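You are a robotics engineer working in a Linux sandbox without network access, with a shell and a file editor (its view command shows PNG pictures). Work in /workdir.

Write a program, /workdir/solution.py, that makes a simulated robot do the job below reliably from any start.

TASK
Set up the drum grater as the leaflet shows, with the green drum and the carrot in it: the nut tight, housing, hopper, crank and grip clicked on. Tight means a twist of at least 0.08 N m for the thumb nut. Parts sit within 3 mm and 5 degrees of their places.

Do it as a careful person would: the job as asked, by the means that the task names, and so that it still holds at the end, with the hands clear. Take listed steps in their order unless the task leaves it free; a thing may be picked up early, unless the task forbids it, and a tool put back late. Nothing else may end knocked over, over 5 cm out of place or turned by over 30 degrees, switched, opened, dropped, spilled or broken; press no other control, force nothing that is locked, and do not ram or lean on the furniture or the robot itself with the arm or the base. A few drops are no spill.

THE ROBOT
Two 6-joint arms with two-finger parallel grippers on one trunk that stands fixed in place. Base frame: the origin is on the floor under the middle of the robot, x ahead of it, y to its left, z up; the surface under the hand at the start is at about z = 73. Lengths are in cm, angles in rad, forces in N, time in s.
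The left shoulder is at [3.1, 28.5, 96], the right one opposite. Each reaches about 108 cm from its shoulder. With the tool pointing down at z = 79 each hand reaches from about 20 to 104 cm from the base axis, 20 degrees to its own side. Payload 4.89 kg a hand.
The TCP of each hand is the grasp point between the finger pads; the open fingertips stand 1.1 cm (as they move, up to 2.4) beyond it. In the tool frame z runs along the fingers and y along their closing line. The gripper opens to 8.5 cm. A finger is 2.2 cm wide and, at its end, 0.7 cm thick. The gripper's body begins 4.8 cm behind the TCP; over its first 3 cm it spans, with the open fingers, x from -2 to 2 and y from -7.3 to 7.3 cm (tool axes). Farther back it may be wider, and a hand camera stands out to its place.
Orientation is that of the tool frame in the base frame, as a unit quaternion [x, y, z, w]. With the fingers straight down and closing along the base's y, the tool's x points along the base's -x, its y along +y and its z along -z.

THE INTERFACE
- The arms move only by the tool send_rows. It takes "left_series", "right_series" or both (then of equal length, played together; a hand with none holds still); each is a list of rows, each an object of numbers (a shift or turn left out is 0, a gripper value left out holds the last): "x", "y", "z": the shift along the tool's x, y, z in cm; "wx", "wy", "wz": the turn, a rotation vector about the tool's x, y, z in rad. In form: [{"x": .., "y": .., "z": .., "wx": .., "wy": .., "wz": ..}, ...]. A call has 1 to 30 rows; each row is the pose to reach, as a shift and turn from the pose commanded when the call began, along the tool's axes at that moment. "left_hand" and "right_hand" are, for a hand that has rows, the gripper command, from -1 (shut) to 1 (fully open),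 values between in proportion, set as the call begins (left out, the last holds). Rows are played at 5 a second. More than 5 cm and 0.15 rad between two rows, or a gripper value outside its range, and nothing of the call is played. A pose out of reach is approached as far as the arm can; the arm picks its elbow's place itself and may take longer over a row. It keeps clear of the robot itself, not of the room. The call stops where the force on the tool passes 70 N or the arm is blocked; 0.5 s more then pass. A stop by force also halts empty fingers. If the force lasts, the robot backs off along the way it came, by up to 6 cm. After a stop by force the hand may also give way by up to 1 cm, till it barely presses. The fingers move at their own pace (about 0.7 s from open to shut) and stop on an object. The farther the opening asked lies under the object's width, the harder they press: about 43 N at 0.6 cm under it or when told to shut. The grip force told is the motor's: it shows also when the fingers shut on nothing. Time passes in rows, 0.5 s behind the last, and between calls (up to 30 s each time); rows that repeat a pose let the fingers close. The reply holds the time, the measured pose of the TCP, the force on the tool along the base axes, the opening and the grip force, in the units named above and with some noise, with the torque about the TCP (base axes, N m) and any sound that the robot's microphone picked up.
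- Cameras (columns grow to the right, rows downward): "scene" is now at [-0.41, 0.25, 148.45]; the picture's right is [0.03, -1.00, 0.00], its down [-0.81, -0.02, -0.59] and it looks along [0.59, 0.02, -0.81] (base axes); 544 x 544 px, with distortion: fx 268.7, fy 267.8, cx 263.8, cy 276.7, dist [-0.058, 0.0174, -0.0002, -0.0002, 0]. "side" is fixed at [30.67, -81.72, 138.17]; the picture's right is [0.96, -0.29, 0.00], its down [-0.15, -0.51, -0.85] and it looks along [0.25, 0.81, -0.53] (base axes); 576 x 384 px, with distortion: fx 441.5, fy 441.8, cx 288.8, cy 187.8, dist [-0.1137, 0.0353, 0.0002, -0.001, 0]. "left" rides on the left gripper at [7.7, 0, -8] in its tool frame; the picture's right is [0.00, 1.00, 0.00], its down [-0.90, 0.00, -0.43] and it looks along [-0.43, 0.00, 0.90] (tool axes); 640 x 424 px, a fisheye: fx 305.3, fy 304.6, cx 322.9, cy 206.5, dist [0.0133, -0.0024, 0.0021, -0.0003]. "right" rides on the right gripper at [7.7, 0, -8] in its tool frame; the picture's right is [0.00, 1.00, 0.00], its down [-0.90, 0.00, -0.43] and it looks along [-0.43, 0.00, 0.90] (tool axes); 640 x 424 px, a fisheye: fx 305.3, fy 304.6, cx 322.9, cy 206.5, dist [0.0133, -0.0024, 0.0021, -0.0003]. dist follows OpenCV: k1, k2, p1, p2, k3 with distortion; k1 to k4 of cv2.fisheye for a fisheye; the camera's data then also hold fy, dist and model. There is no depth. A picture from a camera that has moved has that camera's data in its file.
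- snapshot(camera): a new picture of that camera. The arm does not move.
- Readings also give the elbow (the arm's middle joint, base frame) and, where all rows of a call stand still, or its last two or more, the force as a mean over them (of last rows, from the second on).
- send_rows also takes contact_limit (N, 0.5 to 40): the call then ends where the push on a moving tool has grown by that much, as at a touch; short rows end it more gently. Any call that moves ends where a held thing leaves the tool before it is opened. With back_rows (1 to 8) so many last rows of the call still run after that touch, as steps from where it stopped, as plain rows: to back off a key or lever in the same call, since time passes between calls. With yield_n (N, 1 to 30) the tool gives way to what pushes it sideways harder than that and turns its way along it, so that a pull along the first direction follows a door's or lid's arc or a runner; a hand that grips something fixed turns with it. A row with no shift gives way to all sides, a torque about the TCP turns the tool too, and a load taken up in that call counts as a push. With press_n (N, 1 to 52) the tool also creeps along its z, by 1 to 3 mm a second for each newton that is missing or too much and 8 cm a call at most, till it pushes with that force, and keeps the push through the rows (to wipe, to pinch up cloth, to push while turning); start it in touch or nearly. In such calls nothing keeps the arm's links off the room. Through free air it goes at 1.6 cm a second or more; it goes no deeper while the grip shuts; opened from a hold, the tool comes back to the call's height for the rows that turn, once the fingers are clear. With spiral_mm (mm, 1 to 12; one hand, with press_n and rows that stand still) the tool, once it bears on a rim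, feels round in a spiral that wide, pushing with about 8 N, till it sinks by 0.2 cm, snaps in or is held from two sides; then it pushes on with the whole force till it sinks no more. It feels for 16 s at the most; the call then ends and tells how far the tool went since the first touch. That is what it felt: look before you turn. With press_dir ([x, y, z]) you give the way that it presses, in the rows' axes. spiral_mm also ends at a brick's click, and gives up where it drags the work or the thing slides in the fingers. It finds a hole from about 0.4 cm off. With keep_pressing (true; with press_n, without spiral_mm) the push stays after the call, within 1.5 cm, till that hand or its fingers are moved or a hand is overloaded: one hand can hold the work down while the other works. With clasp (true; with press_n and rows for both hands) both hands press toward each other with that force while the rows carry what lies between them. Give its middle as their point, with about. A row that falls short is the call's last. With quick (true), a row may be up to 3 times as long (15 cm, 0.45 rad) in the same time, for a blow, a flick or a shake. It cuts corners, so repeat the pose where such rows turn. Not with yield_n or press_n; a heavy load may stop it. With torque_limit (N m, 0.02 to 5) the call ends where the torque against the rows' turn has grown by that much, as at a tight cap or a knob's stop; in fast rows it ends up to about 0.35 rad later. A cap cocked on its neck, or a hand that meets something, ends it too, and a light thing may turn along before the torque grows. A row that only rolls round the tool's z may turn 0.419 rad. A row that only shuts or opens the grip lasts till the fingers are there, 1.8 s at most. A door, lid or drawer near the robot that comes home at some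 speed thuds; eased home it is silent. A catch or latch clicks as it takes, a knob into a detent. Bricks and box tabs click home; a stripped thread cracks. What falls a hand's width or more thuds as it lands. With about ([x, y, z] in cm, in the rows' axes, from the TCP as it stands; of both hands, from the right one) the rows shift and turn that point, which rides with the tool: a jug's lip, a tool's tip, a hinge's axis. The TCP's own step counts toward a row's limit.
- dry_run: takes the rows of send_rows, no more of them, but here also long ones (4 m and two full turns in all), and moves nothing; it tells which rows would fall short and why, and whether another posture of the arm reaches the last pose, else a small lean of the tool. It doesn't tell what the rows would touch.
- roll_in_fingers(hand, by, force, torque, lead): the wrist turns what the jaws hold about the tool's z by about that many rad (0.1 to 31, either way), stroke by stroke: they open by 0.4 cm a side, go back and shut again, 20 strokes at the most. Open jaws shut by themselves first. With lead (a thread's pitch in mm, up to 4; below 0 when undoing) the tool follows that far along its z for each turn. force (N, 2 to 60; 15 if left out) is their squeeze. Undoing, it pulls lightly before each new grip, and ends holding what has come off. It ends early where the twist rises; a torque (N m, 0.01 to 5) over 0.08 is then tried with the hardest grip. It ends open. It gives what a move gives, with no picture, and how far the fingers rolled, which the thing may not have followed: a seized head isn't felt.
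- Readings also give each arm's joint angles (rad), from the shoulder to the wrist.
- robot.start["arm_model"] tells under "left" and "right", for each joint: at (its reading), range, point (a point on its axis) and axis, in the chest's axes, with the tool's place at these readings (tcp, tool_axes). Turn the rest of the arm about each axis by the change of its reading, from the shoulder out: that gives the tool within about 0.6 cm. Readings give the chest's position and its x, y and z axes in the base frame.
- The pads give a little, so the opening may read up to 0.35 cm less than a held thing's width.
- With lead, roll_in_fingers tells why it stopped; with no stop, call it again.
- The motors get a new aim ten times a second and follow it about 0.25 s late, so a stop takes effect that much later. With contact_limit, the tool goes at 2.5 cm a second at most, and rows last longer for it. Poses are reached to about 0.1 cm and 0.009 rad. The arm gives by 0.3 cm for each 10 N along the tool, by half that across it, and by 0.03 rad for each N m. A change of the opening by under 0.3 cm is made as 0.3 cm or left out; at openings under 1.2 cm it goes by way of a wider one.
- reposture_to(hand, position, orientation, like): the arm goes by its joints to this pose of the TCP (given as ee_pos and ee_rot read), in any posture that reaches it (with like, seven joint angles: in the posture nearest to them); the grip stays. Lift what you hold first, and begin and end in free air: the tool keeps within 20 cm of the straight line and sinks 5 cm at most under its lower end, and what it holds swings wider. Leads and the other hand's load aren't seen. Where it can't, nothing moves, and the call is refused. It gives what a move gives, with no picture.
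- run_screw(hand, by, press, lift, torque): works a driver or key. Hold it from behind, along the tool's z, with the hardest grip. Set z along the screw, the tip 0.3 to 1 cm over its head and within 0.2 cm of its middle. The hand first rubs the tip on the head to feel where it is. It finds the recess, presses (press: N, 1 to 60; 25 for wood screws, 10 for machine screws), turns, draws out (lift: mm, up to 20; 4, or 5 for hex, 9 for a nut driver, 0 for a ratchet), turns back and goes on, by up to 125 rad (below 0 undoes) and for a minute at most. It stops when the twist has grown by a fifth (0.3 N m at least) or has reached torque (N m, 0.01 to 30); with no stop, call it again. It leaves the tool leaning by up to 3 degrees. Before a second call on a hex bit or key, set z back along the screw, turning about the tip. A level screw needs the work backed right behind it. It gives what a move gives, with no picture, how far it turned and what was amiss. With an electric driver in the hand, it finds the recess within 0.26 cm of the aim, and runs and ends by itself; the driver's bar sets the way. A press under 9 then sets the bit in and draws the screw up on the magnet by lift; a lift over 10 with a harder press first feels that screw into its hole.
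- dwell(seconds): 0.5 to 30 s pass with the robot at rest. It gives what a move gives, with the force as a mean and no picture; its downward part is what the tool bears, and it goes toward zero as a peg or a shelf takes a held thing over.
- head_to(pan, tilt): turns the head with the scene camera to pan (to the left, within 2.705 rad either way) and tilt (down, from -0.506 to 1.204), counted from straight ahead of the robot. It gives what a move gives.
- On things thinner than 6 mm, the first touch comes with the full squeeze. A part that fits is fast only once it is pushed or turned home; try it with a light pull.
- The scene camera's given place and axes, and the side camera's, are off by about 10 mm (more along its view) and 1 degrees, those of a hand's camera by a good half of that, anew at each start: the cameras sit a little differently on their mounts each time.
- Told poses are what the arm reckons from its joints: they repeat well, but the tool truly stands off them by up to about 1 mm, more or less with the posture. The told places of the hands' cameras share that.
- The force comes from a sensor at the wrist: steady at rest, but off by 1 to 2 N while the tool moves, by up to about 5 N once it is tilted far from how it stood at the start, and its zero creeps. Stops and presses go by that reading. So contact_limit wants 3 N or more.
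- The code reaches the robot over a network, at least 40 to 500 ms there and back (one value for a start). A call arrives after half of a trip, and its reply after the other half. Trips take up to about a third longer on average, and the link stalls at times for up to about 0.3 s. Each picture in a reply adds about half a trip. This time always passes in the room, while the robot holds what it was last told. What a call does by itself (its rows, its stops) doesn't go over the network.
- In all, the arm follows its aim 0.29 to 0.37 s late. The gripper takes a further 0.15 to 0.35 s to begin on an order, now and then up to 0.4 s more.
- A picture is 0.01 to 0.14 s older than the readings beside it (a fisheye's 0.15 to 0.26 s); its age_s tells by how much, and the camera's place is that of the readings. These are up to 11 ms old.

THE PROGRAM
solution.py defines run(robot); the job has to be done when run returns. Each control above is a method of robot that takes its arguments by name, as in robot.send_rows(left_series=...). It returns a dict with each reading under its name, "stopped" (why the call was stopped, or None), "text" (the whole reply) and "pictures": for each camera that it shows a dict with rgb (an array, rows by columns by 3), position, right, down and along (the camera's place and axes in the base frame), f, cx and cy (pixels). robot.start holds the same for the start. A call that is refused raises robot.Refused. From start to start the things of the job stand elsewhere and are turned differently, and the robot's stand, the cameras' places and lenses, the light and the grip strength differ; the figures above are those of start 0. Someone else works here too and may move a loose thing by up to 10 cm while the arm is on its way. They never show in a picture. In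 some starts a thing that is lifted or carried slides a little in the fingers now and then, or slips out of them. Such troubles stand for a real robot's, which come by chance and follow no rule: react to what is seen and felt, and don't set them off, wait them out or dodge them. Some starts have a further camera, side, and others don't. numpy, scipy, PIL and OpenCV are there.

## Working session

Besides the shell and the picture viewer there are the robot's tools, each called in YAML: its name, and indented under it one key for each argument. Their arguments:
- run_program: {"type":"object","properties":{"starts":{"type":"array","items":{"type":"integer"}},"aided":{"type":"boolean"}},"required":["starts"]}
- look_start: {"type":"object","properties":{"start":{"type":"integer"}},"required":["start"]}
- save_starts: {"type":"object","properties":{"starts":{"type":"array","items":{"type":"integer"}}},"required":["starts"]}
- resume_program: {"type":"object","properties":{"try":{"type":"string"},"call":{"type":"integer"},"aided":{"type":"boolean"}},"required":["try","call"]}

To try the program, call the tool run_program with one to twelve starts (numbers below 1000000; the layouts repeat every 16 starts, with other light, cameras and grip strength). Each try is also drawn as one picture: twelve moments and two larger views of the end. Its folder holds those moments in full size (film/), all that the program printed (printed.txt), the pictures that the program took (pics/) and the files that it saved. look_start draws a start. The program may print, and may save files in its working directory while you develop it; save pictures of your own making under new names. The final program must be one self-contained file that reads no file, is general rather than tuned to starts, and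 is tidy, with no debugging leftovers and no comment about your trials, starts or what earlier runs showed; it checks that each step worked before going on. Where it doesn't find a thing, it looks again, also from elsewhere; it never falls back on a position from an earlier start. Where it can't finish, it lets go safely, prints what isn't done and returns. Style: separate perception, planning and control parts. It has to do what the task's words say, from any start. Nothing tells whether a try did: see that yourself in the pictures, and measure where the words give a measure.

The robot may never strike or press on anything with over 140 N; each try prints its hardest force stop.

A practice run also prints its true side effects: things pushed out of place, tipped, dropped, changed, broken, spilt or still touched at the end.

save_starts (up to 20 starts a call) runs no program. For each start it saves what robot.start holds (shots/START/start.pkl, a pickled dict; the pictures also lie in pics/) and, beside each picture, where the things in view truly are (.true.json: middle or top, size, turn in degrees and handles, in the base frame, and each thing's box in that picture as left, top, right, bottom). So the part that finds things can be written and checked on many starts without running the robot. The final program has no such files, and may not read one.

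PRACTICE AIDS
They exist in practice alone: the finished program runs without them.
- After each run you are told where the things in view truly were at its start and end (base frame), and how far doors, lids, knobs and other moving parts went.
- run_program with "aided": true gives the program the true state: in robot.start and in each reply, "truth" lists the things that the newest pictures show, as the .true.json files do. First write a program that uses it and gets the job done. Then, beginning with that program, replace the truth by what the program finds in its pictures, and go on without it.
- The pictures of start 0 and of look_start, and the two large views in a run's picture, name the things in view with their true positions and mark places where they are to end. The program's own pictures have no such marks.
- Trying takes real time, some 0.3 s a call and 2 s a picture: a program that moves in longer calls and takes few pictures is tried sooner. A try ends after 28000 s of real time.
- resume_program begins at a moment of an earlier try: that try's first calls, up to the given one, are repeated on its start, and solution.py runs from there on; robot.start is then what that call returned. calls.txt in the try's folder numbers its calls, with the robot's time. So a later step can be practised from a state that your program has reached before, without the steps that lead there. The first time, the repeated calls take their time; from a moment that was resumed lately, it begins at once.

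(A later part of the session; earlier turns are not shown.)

```bash
cd /workdir && cat src/40_kin.py src/42_world.py src/44_grasp.py
```

```text
# ---------------------------------------------------------------- planning

HANDS = ('left', 'right')


def other(hand):
    return HANDS[hand == 'left']


class Arm:
    """The kinematics of one six-joint arm. The left arm is the right one's mirror image."""

    def __init__(self, start, hand):
        model = start['arm_model'][hand]
        used = [0, 1, 3, 4, 5, 6]
        self.mirror = np.array([1.0, 1.0 if hand == 'right' else -1.0, 1.0])
        points = np.array(model['point'])[used] * self.mirror
        across = np.array([-np.sin(model['at'][0]), np.cos(model['at'][0]), 0])
        self.base = points[0] + np.array(start['chest position']) * self.mirror
        self.upper, self.fore = (np.linalg.norm(np.cross(points[i + 1] - points[i], across)) for i in (1, 2))
        self.aside = (points[4] - points[0]) @ across
        tcp, tool_z = np.array(model['tcp']) * self.mirror, np.array(model['tool_axes'][2]) * self.mirror
        self.hand = (tcp - points[4]) @ tool_z
        self.wrist = np.linalg.norm(tcp - self.hand * tool_z - points[4])
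        self.low, self.high = np.array(model['range'])[used].T

    def forward(self, q):
        """For rows of joint angles, the tool's poses and the points where the links meet."""
        q = np.atleast_2d(q)
        c, s = np.cos(q[:, 0]), np.sin(q[:, 0])
        ahead, across = np.column_stack([c, s, 0 * c]), np.column_stack([-s, c, 0 * c])

        def leaning(angle):
            return ahead * np.sin(angle)[:, None] + Z * np.cos(angle)[:, None]

        elbow = self.base + self.upper * leaning(q[:, 1])
        end = elbow + self.fore * leaning(q[:, 1] + q[:, 2])
        link = leaning(q[:, 1] + q[:, 2] - q[:, 3] + np.pi / 2)
        first = end + self.aside * across
        second = first + self.wrist * link
        z = across * np.cos(q[:, 4:5]) + np.cross(across, link) * np.sin(q[:, 4:5])
        x = -link * np.cos(q[:, 5:6]) - np.cross(z, link) * np.sin(q[:, 5:6])
        T = np.zeros((len(q), 4, 4))
        T[:, :3, 0], T[:, :3, 2], T[:, :3, 3] = x * self.mirror, z * self.mirror, (second + self.hand * z) * self.mirror
        T[:, :3, 1], T[:, 3, 3] = np.cross(T[:, :3, 2], T[:, :3, 0]), 1
        return T, np.stack([self.base + 0 * elbow, elbow, end, first, second], axis=1) * self.mirror

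    def solve(self, T, wrist=1):
        """Joint angles for tool poses, with the wrist bent either way (1 or -1); NaN if out of reach."""
        T = np.reshape(T, (-1, 4, 4))
        x, z = T[:, :3, 0] * self.mirror, T[:, :3, 2] * self.mirror
        second = T[:, :3, 3] * self.mirror - self.hand * z - self.base
        with np.errstate(invalid='ignore', divide='ignore'):
            pan = np.arctan2(second[:, 1], second[:, 0]) - np.arcsin(self.aside / np.hypot(second[:, 0], second[:, 1]))
            c, s = np.cos(pan), np.sin(pan)
            ahead, across = np.column_stack([c, s, 0 * c]), np.column_stack([-s, c, 0 * c])
            link = np.cross(z, across)
            link *= wrist / np.linalg.norm(link, axis=1, keepdims=True)
            first = second - self.wrist * link
            out, up = np.sum(first * ahead, axis=1), first[:, 2]
            elbow = np.arccos((out ** 2 + up ** 2 - self.upper ** 2 - self.fore ** 2) / (2 * self.upper * self.fore))
            lift = np.arctan2(out, up) - np.arctan2(self.fore * np.sin(elbow), self.upper + self.fore * np.cos(elbow))
            pitch = lift + elbow - np.arctan2(-link[:, 2], np.sum(link * ahead, axis=1))
            pitch = (pitch - self.low[3]) % (2 * np.pi) + self.low[3]
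            bend = wrist * np.arccos(np.clip(np.sum(z * across, axis=1), -1, 1))
            roll = np.arctan2(-np.sum(x * np.cross(z, link), axis=1), -np.sum(x * link, axis=1))
            q = np.column_stack([pan, lift, elbow, pitch, bend, roll])
            spare = np.array([0.05, 0.05, 0.2, 0.05, 0.05, 0.05])
            q[~np.all((q > self.low + spare) & (q < self.high - spare), axis=1)] = np.nan
        return q


class World:
    """What is known about where things are."""

    def __init__(self, start):
        self.arms = {hand: Arm(start, hand) for hand in HANDS}
        self.joints, self.gaps = {}, {}
        self.held = {hand: None for hand in HANDS}   # (name, the part's pose in the tool frame)
        self.poses = {}
        self.fitted = ['stand']
        self.level = 74.2

    @property
    def stand(self):
        return self.poses['stand']

    def off_board(self, points):
        """How far points lie outside the board's outline; below zero on the board."""
        flat = np.abs(carry(inverse(self.stand), points)[..., :2] - BOARD_MIDDLE) - BOARD_HALF
        return flat.max(axis=-1)

    def ground(self, points):
        """The height of the board, the table or the robot's trunk under points."""
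        if 'stand' not in self.poses:
            return np.full(points.shape[:-1], self.level + 10)
        height = self.stand[2, 3] - BOARD_THICK * (self.off_board(points) > 0.25)
        return np.where(points[..., 0] < 20, 81.0, height)

    def levels(self, spot, reach):
        """The heights on which a thing within reach of a spot may lie."""
        top = self.stand[2, 3]
        outside = self.off_board(np.array([*spot, top]))
        return [top] * bool(outside < reach) + [top - BOARD_THICK] * bool(outside > -reach)

    def things(self, without=()):
        """(shape, pose) of everything that is not in a hand."""
        return [(SHAPES[name.split(':')[0]], T) for name, T in self.poses.items() if name not in without]

    def tool(self, hand):
        return self.arms[hand].forward(self.joints[hand])[0][0]


def arm_balls(arm, q):
    """The tool's poses, and balls (centres, radii) that cover the arm up to the gripper, for rows of joint angles."""
    T, points = arm.forward(q)
    base, elbow, end, first, second = points.transpose(1, 0, 2)
    across, link = (first - end) / arm.aside, (second - first) / arm.wrist
    z = T[:, :3, 2]
    chains = [(base + 13.8 * across, elbow + 13.8 * across, 7, 6.2), (elbow, end, 9, 5.0),
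              (end - 2 * across, first, 5, 4.2), (first - 2 * link, second, 5, 4.1),
              (second - 3.3 * z, second + 11.5 * z, 7, 4.05)]
    centres = np.stack([a + share * (b - a) for a, b, n, _ in chains for share in np.linspace(0, 1, n)], axis=1)
    return T, centres, np.concatenate([np.full(n, r) for _, _, n, r in chains])


def box_distance(points, boxes):
    """How far points in the tool frame are from the nearest of some boxes; below zero inside one."""
    nearest = np.full(len(points), np.inf)
    for T, size in boxes:
        out = np.abs((points - T[:3, 3]) @ T[:3, :3]) - size
        nearest = np.minimum(nearest, np.linalg.norm(np.maximum(out, 0), axis=1) + np.minimum(out.max(axis=1), 0))
    return nearest


@functools.lru_cache(maxsize=None)
def gripper_skin(gap):
    lattice = np.array(list(itertools.product(np.linspace(-1, 1, 3), np.linspace(-1, 1, 3), np.linspace(-1, 1, 5))))
    return np.concatenate([carry(T, lattice * size) for T, size in gripper_boxes(gap)])


class Space:
    """The room that one arm has, with the other arm standing as it does."""

    FAR = 4.0

    def __init__(self, world, hand, without=(), alone=False):
        self.world, self.arm = world, world.arms[hand]
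        clouds = [carry(T, shape.skin) for shape, T in world.things(without)] + [np.zeros((1, 3))]
        self.balls, self.radii = np.zeros((1, 3)), np.zeros(1)
        if not alone:
            second = other(hand)
            (T,), (self.balls,), self.radii = arm_balls(world.arms[second], world.joints[second])
            clouds.append(carry(T, gripper_skin(round(world.gaps[second], 1))))
            if world.held[second] and world.held[second][0] not in without:
                name, grasp = world.held[second]
                clouds.append(carry(T @ grasp, SHAPES[name].skin))
        self.points = np.concatenate(clouds)
        self.tree = cKDTree(self.points)

    def clearance(self, q, gap, load=None):
        """The least distance to anything, for rows of joint angles; the arm's links count 1 cm less.

        A load is (name, pose in the tool frame)."""
        q = np.atleast_2d(q)
        room = np.full(len(q), -1.0)
        valid = np.nonzero(~np.isnan(q).any(axis=1))[0]
        if len(valid):
            room[valid] = self._clearance(q[valid], round(gap, 1), load)
        return room

    def _clearance(self, q, gap, load):
        T, centres, radii = arm_balls(self.arm, q)
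        boxes = gripper_boxes(gap)
        corners = np.concatenate([carry(B, BOX_CORNERS * size) for B, size in boxes])
        if load:
            skin = SHAPES[load[0]].skin
            carried = carry(load[1], skin[::1 + len(skin) // 150])
            corners = np.concatenate([corners, carried])
        corners = corners @ T[:, :3, :3].transpose(0, 2, 1) + T[:, None, :3, 3]
        links = np.minimum(self.tree.query(centres, distance_upper_bound=12)[0], centres[..., 2] - self.world.ground(centres))
        room = np.minimum((corners[..., 2] - self.world.ground(corners)).min(axis=1), (links - radii).min(axis=1) - 1)
        rim = corners[:, ::3]
        room = np.minimum(room, self._between(centres, radii, self.balls, self.radii) - 2)
        room = np.minimum(room, self._between(rim, 0, self.balls, self.radii) - 1.5)
        room = np.minimum(room, self._between(rim, 0, centres[:, :19], radii[:19]) - 1)
        room = np.minimum(room, self._between(centres[:, 26:], radii[26:], centres[:, :14], radii[:14]) - 1)
        if load:
            room = np.minimum(room, self.tree.query(corners[:, -len(carried):], distance_upper_bound=self.FAR)[0].min(axis=1))
        for i in np.nonzero(room > 0)[0]:
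            near = self.points[self.tree.query_ball_point(carry(T[i], -5.0 * Z), 15)]
            near = (near - T[i, :3, 3]) @ T[i, :3, :3]
            near = near[(np.abs(near[:, 1]) < 10) & (near[:, 2] < 5) & (np.abs(near[:, 0]) < np.where(near[:, 2] < -5.4, 12.5, 4.5))]
            room[i] = min(room[i], box_distance(near, boxes).min(initial=2.5))
        return np.minimum(room, 2.5)

    @staticmethod
    def _between(centres, radii, others, other_radii):
        gaps = np.linalg.norm(centres[:, :, None] - others[..., None, :, :], axis=3) - other_radii
        return (gaps.min(axis=2) - radii).min(axis=1)

    def along(self, ways, gap, load=None):
        """The least clearance along each of several ways (arrays of tool poses), and the joint angles at their starts."""
        ways = np.asarray(ways)
        q = self.arm.solve(ways).reshape(len(ways), -1, 6)
        steady = np.abs(np.diff(q, axis=1)).max(axis=(1, 2), initial=0) < 0.9
        room = np.where(steady & ~np.isnan(q).any(axis=(1, 2)), np.inf, -1.0)
        for i in range(q.shape[1]):
            room[room > 0] = np.minimum(room[room > 0], self.clearance(q[room > 0, i], gap, load))
        return room, q[:, 0]


def strain(q):
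    """How awkward postures are: a stretched elbow, a wrist near its singular line or its ends."""
    q = np.atleast_2d(q)
    return (3 * np.maximum(0, 0.7 - q[:, 2]) + 2 * np.maximum(0, 0.35 - np.abs(np.sin(q[:, 4])))
            + 0.6 * np.maximum(0, np.abs(q[:, 5]) - 2.2) + 0.3 * np.maximum(0, np.abs(q[:, 3] - 1.8) - 1.4))


def joint_line(arm, a, b, fineness=1.0):
    """Joint angles from a (left out) to b, spaced as the arm's rows may be."""
    count = max(1, int(np.ceil(np.abs(b - a).max() / 0.16 * fineness)))
    while True:
        q = a + np.linspace(0, 1, count + 1)[:, None] * (b - a)
        T = arm.forward(q)[0]
        steps = np.array([apart(A, B) for A, B in zip(T, T[1:])]).max(axis=0) / [4.4, 0.135] * fineness
        if steps.max() <= 1:
            return q[1:]
        count = max(count + 1, int(count * steps.max()))


def plan_path(space, start, goal, gap, load=None, margin=1.2):
    """Postures that lead from start to goal (straight lines in joint space between them), or None."""
    arm = space.arm
    ends = space.clearance([start, goal], gap, load)
    end_points = arm.forward([start, goal])[0][:, :3, 3]

    def free(a, b):
        q = joint_line(arm, a, b, 2.5)
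        away = np.linalg.norm(arm.forward(q)[0][:, None, :3, 3] - end_points, axis=2)
        needed = np.minimum(margin, (ends - 0.1 + 0.2 * away).min(axis=1))
        return all((space.clearance(q[k::3], gap, load) >= needed[k::3]).all() for k in range(min(3, len(q))))

    def ways_out(q):
        T = arm.forward(q)[0][0]
        out = [arm.solve(shift(0, 0, up) @ T @ shift(0, 0, -back))[0]
               for up, back in ((6, 0), (0, 6), (12, 0), (8, 7), (20, 0))]
        return [q] + [o for o in out if not np.isnan(o).any() and free(q, o)]

    if free(start, goal):
        return [goal]
    firsts, lasts = ways_out(start), ways_out(goal)
    pairs = sorted(itertools.product(firsts, lasts), key=lambda p: np.linalg.norm(np.diff([start, *p, goal], axis=0), axis=1).sum())
    for a, b in pairs[1:]:
        if free(a, b):
            return [a, b, goal]
    random = np.random.default_rng(0)
    for spread in np.linspace(0.1, 0.9, 60):
        a, b = firsts[random.integers(len(firsts))], lasts[random.integers(len(lasts))]
        via = a + random.uniform(0.2, 0.8) * (b - a) + random.normal(0, spread, 6) * [0.4, 0.4, 0.5, 1, 0.6, 1]
        via[1] -= 0.3 * spread
        via = arm.solve(arm.forward(via)[0])[0]
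        if space.clearance(via, gap, load)[0] > margin and free(a, via) and free(via, b):
            return [a, via, b, goal]
    return None


def camera_at(point, direction, distance, roll=0.0):
    """The tool pose whose camera looks at a point along a direction, with the tool as upright as it can be."""
    along = unit(direction)
    heading = along - Z * along[2]
    camera = pose(axes(along, np.cross(unit(heading) + Z, along)), point - along * distance)
    return camera @ turn(Z * roll) @ inverse(MOUNT)


def slanted(heading, slant):
    """The downward direction that leans by a slant toward a heading."""
    return np.array([np.cos(heading) * np.sin(slant), np.sin(heading) * np.sin(slant), -np.cos(slant)])


class Grasp:
    """A way to hold a part: the tool's pose in the part's frame, and the part's width between the pads."""

    def __init__(self, tool, width, tilt, cost):
        self.tool, self.width, self.tilt, self.cost = tool, width, tilt, cost

    def opening(self, slack):
        return min(WIDEST, self.width + slack)


def pinches(point, closing, approach, width, tilts, depths, cost=0.0, sides=(0.0,)):
    """Grasps at a point, tilted about the closing line, with the fingertips some depth past the point."""
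    closing, grasps = unit(closing), []
    for tilt, depth, side, flip in itertools.product(tilts, depths, sides, (1, -1)):
        z = turn(closing * tilt * DEG)[:3, :3] @ unit(approach)
        x = np.cross(closing, z)
        tcp = np.array(point) - z * (fingertip(width) - depth) + x * side * np.sign(tilt)
        if tilt or not side:
            grasps.append(Grasp(pose(axes(z, x * flip), tcp), width, abs(tilt),
                                cost + 0.6 * (1 - depth / depths[0]) + 0.5 * abs(side)))
    return grasps


@functools.lru_cache(maxsize=None)
def grasps_of(name):
    """The grasps of a part, up to turns that leave it the same, in which only the pads touch it."""
    every, half = range(-165, 181, 15), range(-90, 91, 15)
    wall = unit([0.36, 0, 0.93])
    grasps = {
        'bowl': lambda: pinches([4.02, 0, 3.15], np.cross(Y, wall), -wall, 0.4, (0, 15, -15, 30, -30), (0.9,)),
        'housing': lambda: (pinches([0, 0, 6.4], X, -Z, 3.96, range(-135, 136, 15), (1.3,))
                            + pinches([0, 0, 6.4], Y, -Z, 3.96, range(-135, 136, 15), (1.3,))
                            + pinches([0.48, 0, -4.2], X, Z, 3.66, range(-120, 121, 15), (0.8,), 1.0)),
        'drum': lambda: [g for a in np.arange(-45, 45, 7.5) * DEG for c in [np.array([-np.sin(a), np.cos(a), 0])] for g in (
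            pinches([0, 0, 0.05], c, np.cross(c, Z), 5.76, (0,), (1.3,))
            + pinches([0, 0, 0.6], c, np.cross(c, Z), 5.76, (-30, -45, -60, -90), (0.5, 0.35), 0.5, (0, 0.6, -0.6))
            + pinches([0, 0, 4.5], c, np.cross(c, Z), 5.18, range(-45, 46, 15), (1.0,), 1.0))],
        'bush': lambda: (pinches([0, 0, 1.2], Y, -Z, 3.18, every, (0.8, 0.33), 0, (0, 0.6, -0.6))
                         + pinches([0, 0, 0.8], Z, -X, 1.59, (0,), (0.9,), 1.0)),
        'crank': lambda: (pinches([0, 0, 0.6], Y, -Z, 1.96, every, (0.52, 0.3), 0, (0, 0.6, -0.6))
                          + pinches([3.4, 0, 0.35], Y, -Z, 0.98, every, (0.2,), 1.0)
                          + pinches([3.4, 0, 0.35], Z, -Y, 0.7, every, (0.4,), 1.0)),
        'nut': lambda: (pinches([0, 0, 0.7], Y, -Z, 2.84, every, (0.45, 0.25), 0, (0, 0.6, -0.6))
                        + pinches([0, 0, 0.87], Z, -X, 1.75, (0,), (0.9,), 1.0)),
        'grip': lambda: pinches([0, 0, 2.0], Y, -Z, 2.14, every, (0.7, 0.35)),
        'hopper': lambda: (pinches([0, 0, 3.4], Y, -Z, 5.8, every, (1.2, 0.7))
                           + pinches([0, 2.58, 3.0], unit([0, 0.956, -0.293]), [0, -0.293, -0.956], 0.35, (0, 20, -20), (0.7,), 1.5)),
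        'carrot': lambda: (pinches([0, 0, 2.9], Y, -Z, 2.86, half, (0.6,))
                           + pinches([0, 0, 1.8], Y, -Z, 2.86, every, (0.9, 0.5), 0.5)),
        'pusher': lambda: (pinches([0, 0, 5.3], Y, -Z, 3.18, half, (0.9, 0.5))
                           + [g for c in (Y, X + Y) for g in pinches([0, 0, 7.5], c, -Z, 2.64, (0,), (0.8,), 0.3)]
                           + pinches([0, 0, 3.3], Y, -Z, 3.18, every, (0.9,), 0.5)),
    }[name]()
    skin = SHAPES[name].skin

    def only_pads(g):
        local = carry(inverse(g.tool), skin)
        return (box_distance(local, gripper_boxes(round(g.width, 1))[4:]).min() > 0.15
                and box_distance(local, gripper_boxes(round(g.opening(1.0), 1))).min() > 0.05)

    return [g for g in grasps if only_pads(g)]


def twins(name):
    folds = SHAPES[name].folds
    return np.array([turn(Z * 2 * np.pi * k / folds) for k in range(folds)])


class Hold:
    """A grasp with the place where the tool takes or leaves the part."""

    def __init__(self, hand, grasp, tool, q, opening, cost):
        self.hand, self.grasp, self.tool, self.q, self.opening, self.cost = hand, grasp, tool, q, opening, cost


def holds(space, hand, name, T, grasps, way=-Z, travel=4.0, slacks=(2.0, 1.2, 0.7), least=0.1):
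    """For each grasp, the holds on a part at a pose from which the open hand can back out,
    and from which the part can be drawn back by the travel, against the way."""
    found = {}
    turned = T @ twins(name)
    for grasp in grasps:
        tools = turned @ grasp.tool
        tools = tools[tools[:, 2, 2] < 0.12]
        options = []
        for slack in slacks:
            if len(tools):
                opening = grasp.opening(slack)
                ways = [[G, G @ shift(0, 0, -2.5), G @ shift(0, 0, -BACK_OFF)] for G in tools]
                room, q = space.along(ways, opening)
                clear = room >= least
                if clear.any():
                    ways = [[G, shift(-way * travel / 2) @ G, shift(-way * travel) @ G] for G in tools[clear]]
                    room[clear] = np.minimum(room[clear], space.along(ways, grasp.width)[0] + 0.05)
                clear = room >= least
                cost = grasp.cost + strain(q) + 0.5 * (slacks[0] - slack) + 0.8 * np.maximum(0, 0.8 - room)
                options += [Hold(hand, grasp, tools[i], q[i], opening, cost[i]) for i in np.nonzero(clear)[0]]
                tools = tools[(room > -0.9) & (room < 0.5)]
        if options:
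            found[grasp] = options
    return found


BACK_OFF = 5.0


def best_pair(takes, leaves, start):
    """The cheapest (cost, take, leave) with one and the same grasp, or None."""
    best = None
    for grasp in (g for g in takes if g in leaves):
        for take, leave in itertools.product(takes[grasp], leaves[grasp]):
            cost = (take.cost + leave.cost - grasp.cost + 0.7 * (1 + take.tool[2, 2])
                    + 0.12 * np.abs(take.q - leave.q).sum() + 0.05 * np.abs(take.q - start).sum())
            if best is None or cost < best[0]:
                best = cost, take, leave
    return best
```

```bash
cd /workdir && cat src/60_control.py src/70_survey.py dev/run_survey.py dev/build.sh dev/lib.py dev/t1.py tab.py; ls runs/005_start0 runs/005_start0/pics; cat runs/005_start0/calls.txt | cut -c1-150 | head -50
```

```text
# ---------------------------------------------------------------- control

class Setback(Exception):
    """Something went otherwise than planned; the step may be tried again."""


class Body:
    """Drives the arms and keeps the world's record of them up to date."""

    def __init__(self, robot, world):
        self.robot, self.world = robot, world
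        self.mounts = {hand: Mount() for hand in HANDS}
        self.reading = dict(robot.start)
        self.note(robot.start)

    def note(self, reply):
        self.reading.update(reply)
        for hand in HANDS:
            self.world.joints[hand] = np.array(self.reading[hand + '_joint angles'])[[0, 1, 3, 4, 5, 6]]
            self.world.gaps[hand] = float(self.reading[hand + '_finger_gap'])
        return reply

    def tool(self, hand):
        return pose(Rotation.from_quat(self.reading[hand + '_ee_rot']).as_matrix(), self.reading[hand + '_ee_pos'])

    def force(self, hand):
        return np.array(self.reading[hand + '_force'], float)

    def torque(self, hand):
        return np.array(self.reading[hand + '_wrist_torque'], float)

    def play(self, hand, poses, opening=None, **options):
        """Sends tool poses as rows; gives the reason if the robot stopped."""
        if opening is not None:
            options[hand + '_hand'] = float(np.clip(2 * opening / WIDEST - 1, -1, 1))
        for first in range(0, len(poses), 30):
            back = inverse(self.tool(hand))
            steps = [np.concatenate([(back @ T)[:3, 3], rotation_vector(back @ T)]) for T in poses[first:first + 30]]
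            rows = [dict(zip(('x', 'y', 'z', 'wx', 'wy', 'wz'), map(float, step))) for step in steps]
            reply = self.note(self.robot.send_rows(**{hand + '_series': rows}, **options))
            if reply['stopped']:
                return reply['stopped']
        return None

    def line(self, hand, goal, pace=3.0, about=(0, 0, 0), **options):
        """Moves a point of the tool straight to where it is at the goal, by so many cm a row."""
        here = self.tool(hand)
        about = np.asarray(about, float)
        step = offset(here, goal, about)
        distance, angle = apart(here, goal)
        count = max(1, int(np.ceil(max(distance / pace, angle / min(0.13, 0.06 * pace)))))
        return self.play(hand, [shift(k * step[:3]) @ turn(k * step[3:], carry(here, about)) @ here
                                for k in np.arange(1, count + 1) / count], **options)

    def rest(self, hand, rows=1, opening=None):
        """Stands still, for the fingers to move or for a steady force reading."""
        return self.play(hand, [self.tool(hand)] * rows, opening)

    def travel(self, hand, goal, opening=None, without=()):
        """Takes the tool, and what it holds, to a pose by a free path."""
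        world, arm = self.world, self.world.arms[hand]
        start, end = world.joints[hand], arm.solve(goal)[0]
        if np.isnan(end).any():
            raise Setback('out of reach')
        gap = max(world.gaps[hand], opening or 0)
        path = plan_path(Space(world, hand, without), start, end, gap, world.held[hand])
        if path is None:
            raise Setback('no free path')
        for a, b in zip([start] + path, path):
            if np.abs(b - a).max() > 1e-6:
                stopped = self.play(hand, arm.forward(joint_line(arm, a, b))[0], opening)
                if stopped:
                    raise Setback(stopped)
        distance, angle = apart(self.tool(hand), goal)
        if distance > 0.25 or angle > 0.012:
            self.line(hand, goal)
            distance, angle = apart(self.tool(hand), goal)
        if distance > 1.0 or angle > 0.06:
            raise Setback('the arm fell short')

    def park(self, hand):
        """Takes an empty hand to its own side, out of the other's way."""
        side = 1 if hand == 'left' else -1
        goal = pose(axes(-Z, -X), (42, 44 * side, 106))
        if apart(self.tool(hand), goal)[0] > 2:
            self.travel(hand, goal)

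    def picture(self, hand):
        view = View(self.robot.snapshot(camera=hand)['pictures'][hand], self.mounts[hand], round(self.world.gaps[hand], 1))
        if 'stand' in self.world.poses:
            view.balance(board_points(self.world.stand))
        return view


class Scout:
    """Moves the cameras and tells the world what they find."""

    def __init__(self, body):
        self.body, self.world = body, body.world
        self.views = []

    def look(self, hand, point, distance, heading, slant, without=()):
        """A picture of a point from about this side and this far, or None if the camera cannot get there."""
        world = self.world
        wishes = sorted(itertools.product((0, 12, -12, 25, -25, 45, -45, 70, -70), (0, 8, -8, 16, 26), (0, 3, 7, 12), (0, 40, -40, 90, -90)),
                        key=lambda w: abs(w[0]) / 25 + abs(w[1]) / 10 + w[2] / 4 + abs(w[3]) / 50)
        tools = np.array([camera_at(point, slanted(heading + h * DEG, slant + s * DEG), distance + d, r * DEG) for h, s, d, r in wishes])
        q = world.arms[hand].solve(tools)
        space = Space(world, hand, without)
        usable = [i for i in np.nonzero(strain(q) < 0.9)[0][:250]]
        tries = 0
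        for i in usable:
            if tries < 4 and space.clearance(q[i], world.gaps[hand], world.held[hand])[0] > 1.5:
                tries += 1
                try:
                    self.body.travel(hand, tools[i], without=without)
                except Setback as setback:
                    if str(setback) != 'no free path':
                        raise
                    continue
                return self.body.picture(hand)
        return None

    def heading_from(self, hand, point):
        arm = self.world.arms[hand]
        x, y, _ = point - arm.base * arm.mirror
        return np.arctan2(y, x)

    def find_stand(self):
        """Finds the stand from afar, then sets each camera's mount right by looking at it from several sides."""
        body, world = self.body, self.world
        for hand in HANDS:
            body.park(hand)
        views = []
        spots = list(itertools.product(range(36, 100, 12), range(-48, 49, 12)))
        for x, y in ((62, 10), (75, 22), (50, 25)):
            for hand, side in zip(HANDS, (1, -1)):
                point = np.array([x, y * side, world.level])
                views += filter(None, [self.look(hand, point, 40, -0.8 * side, 28 * DEG)])
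            found = settle('stand', candidates('stand', views, spots, 12, lambda spot: [world.level], count=4), views, prior=UPRIGHT)
            if found and found[0][0] > 0.33:
                break
        else:
            raise Setback('the stand is not to be seen')
        world.poses['stand'] = found[0][1]
        for view in views:
            view.balance(board_points(world.stand))
        self.views = views

    def survey(self):
        """Pictures of the whole work place, and close ones of the stand, which set the cameras' mounts right."""
        body, world = self.body, self.world
        world.poses['pot'] = world.stand @ shift(48, 29, -BOARD_THICK)
        world.poses['leaflet'] = world.stand @ shift(-25, 16, -BOARD_THICK)
        ahead = np.arctan2(world.stand[1, 1], world.stand[0, 1])
        close = []
        for hand, side in zip(HANDS, (-1, 1)):
            body.park(other(hand))
            for x, y in ((31, -13), (31, 10), (10, 12), (10, -14)):
                point = carry(world.stand, np.array([x * side - 2.0, y, 0]))
                heading = (ahead + self.heading_from(hand, point)) / 2
                self.views += filter(None, [self.look(hand, point, 27, heading, 20 * DEG)])
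            point = carry(world.stand, np.array([-3.0, 0, 3]))
            for around, slant, distance in ((-45, 35, 20), (15, 12, 21), (75, 42, 19)):
                close += filter(None, [self.look(hand, point, distance, ahead + side * around * DEG, slant * DEG)])
        self.views += close
        return close


UPRIGHT = stiffness(3.0, (0.002, 0.002, 1.0))

import pickle,time
def run(robot):
    world=World(robot.start); body=Body(robot,world); scout=Scout(body)
    raw=[]; snap=robot.snapshot
    class P:
        def __getattr__(s,k): return getattr(robot,k)
        def snapshot(s,camera):
            r=snap(camera=camera); raw.append((camera,r['pictures'][camera],world.gaps[camera])); return r
    body.robot=P()
    t=time.time()
    try:
        scout.find_stand(); print(world.stand[:3,3],len(raw))
        scout.survey()
    finally:
        pickle.dump(dict(raw=raw,stand=world.poses.get('stand'),start={k:v for k,v in robot.start.items() if k!='pictures'}),open('survey.pkl','wb'))
        print(len(raw),time.time()-t,time.process_time())
#!/bin/bash
# usage: build.sh [extra file appended]
cd /workdir; cat src/[0-9]*.py > solution.py; for f in "$@"; do cat $f >> solution.py; done; python3 -m py_compile solution.py
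import glob,pickle,sys,json,time,os
for _f in sorted(glob.glob('/workdir/src/[0-9]*.py')):
    if _f.split('/')[-1][:2]<=os.environ.get('UPTO','99'): exec(compile(open(_f).read(),_f,'exec'))
from PIL import Image
np.set_printoptions(precision=3,suppress=True,linewidth=200)
def overlay(view,items,sz=380,pad=12,centre=None,half=None):
    tr=[Trace(s,T,view,3) for s,T in items]
    px=np.concatenate([t.pixels for t in tr])
    if centre is None:
        if len(px)==0: return np.zeros((sz,sz,3),np.uint8)
        centre=(px.min(0)+px.max(0))/2; half=(px.max(0)-px.min(0)).max()/2+pad
    k=sz/(2*half)
    M=np.array([[k,0,sz/2-k*centre[0]],[0,k,sz/2-k*centre[1]]])
    im=cv2.warpAffine(view.rgb,M,(sz,sz),flags=cv2.INTER_CUBIC)
    for t in tr:
        g,f=t.match(1.0)
        for p,q in zip(t.pixels@M[:,:2].T+M[:,2],f):
            cv2.circle(im,(int(p[0]*16),int(p[1]*16)),18,(0,255,0) if q>.25 else (0,90,255),-1,cv2.LINE_AA,4)
    return im[::-1,::-1].copy()
def sheet(ims,path,cols=5):
    h,w=ims[0].shape[:2]; rows=-(-len(ims)//cols)
    W=np.zeros((rows*h,cols*w,3),np.uint8)
    for i,m in enumerate(ims): W[i//cols*h:i//cols*h+h,i%cols*w:i%cols*w+w]=m
    Image.fromarray(W).save(path)
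exec(open('/workdir/dev/lib.py').read())
S,m=pickle.load(open('dev/measure3.pkl','rb'))
mounts={h:Mount() for h in m}
V2=pickle.load(open('runs/004_start1/views.pkl','rb'))
ims=[]
for n,h,st,p in V2:
    if n=='fingers':
        mounts[h].error=m[h]; v=View(p,mounts[h],st[h+'_finger_gap']); im=v.rgb.copy(); im[v.usable==0,1]+=70; ims.append(im[200:,100:540]); mounts[h].error=np.eye(4)
sheet(ims,'pics/o1.png',3)
far=[View(p,mounts[h],8.5) for n,h,st,p in V2 if n=='far']
t=time.time()
spots=[(x,y) for x in range(40,90,12) for y in range(-30,31,12)]
c=candidates('stand',[far[0],far[8]],spots,12,lambda s:[74.2],count=3)
r=settle('stand',c,[far[0],far[8]]); print(time.time()-t,[(round(q,2),T[:3,3]) for q,T in r])
T=r[0][1]
for i in range(2):
    T=refine(SHAPES['stand'],T,far[:6]+far[8:14],(10,8,6,5,4,3,3,2,2,1.5,1.5,1,1,1),calibrate=True)
    print(time.time()-t,T[:3,3],[(mounts[h].error[:3,3],rotation_vector(mounts[h].error)/DEG) for h in mounts])
g=carry(T,np.array([(x,y,0) for x in range(-46,37,3) for y in range(-21,13,3)]))
for v in far: v.balance(g)
spots=[(x,y) for x in range(32,82,6) for y in range(-42,45,6)]
for n in S:
    if n=='stand': continue
    t=time.time()
    c=candidates(n,far,spots,6,lambda s:[74.2] if s[0]<66 else [74.2,73] if s[0]<74 else [73]); t1=time.time()
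    r=settle(n,c,far); print(n,round(t1-t,1),round(time.time()-t1,1),[(round(float(q),2),alike(n,T,S[n]['T'],.5,.2)) for q,T in r])
import json,glob,sys
names=None
rows={}
for s in range(16):
    T={}
    for f in glob.glob(f'shots/{s}/pics/*.true.json'):
        for t in json.load(open(f))['things']:
            T[t['name']]=t
    for n,t in T.items():
        rows.setdefault(n,[]).append((s,t))
for n,l in rows.items():
    print(n)
    for s,t in l:
        print('  ',s,t['centre'],t['size'],t['yaw'],t['tilt'],t['foot_top_z'],{k:v for k,v in t.items() if k not in('name','centre','size','yaw','tilt','foot_top_z','box')})
runs/005_start0:
calls.txt
film
film.png
pics
printed.txt
solution.py
survey.pkl

runs/005_start0/pics:
000_left.json
000_left.png
000_right.json
000_right.png
000_scene.json
000_scene.png
000_side.json
000_side.png
005_left.json
005_left.png
007_right.json
007_right.png
011_left.json
011_left.png
013_left.json
013_left.png
016_left.json
016_left.png
018_left.json
018_left.png
020_left.json
020_left.png
023_left.json
023_left.png
026_left.json
026_left.png
030_right.json
030_right.png
032_right.json
032_right.png
034_right.json
034_right.png
037_right.json
037_right.png
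039_right.json
039_right.png
042_right.json
042_right.png
044_right.json
044_right.png
1 2.4 s send_rows
2 4.1 s send_rows
3 6.7 s send_rows
4 6.8 s snapshot
5 9.4 s send_rows
6 9.5 s snapshot
7 12.6 s send_rows
8 14.6 s send_rows
9 14.6 s snapshot
10 16.6 s send_rows
11 16.7 s snapshot
12 18.6 s send_rows
13 18.6 s snapshot
14 20.9 s send_rows
15 20.9 s snapshot
16 23.6 s send_rows
17 23.6 s snapshot
18 26.3 s send_rows
19 26.4 s snapshot
20 29.0 s send_rows
21 29.1 s snapshot
22 33.1 s send_rows
23 35.1 s send_rows
24 35.1 s snapshot
25 37.2 s send_rows
26 37.2 s snapshot
27 39.1 s send_rows
28 39.2 s snapshot
29 41.6 s send_rows
30 41.7 s snapshot
31 44.5 s send_rows
32 44.5 s snapshot
33 47.2 s send_rows
34 47.2 s snapshot
35 49.9 s send_rows
36 50.0 s snapshot
```

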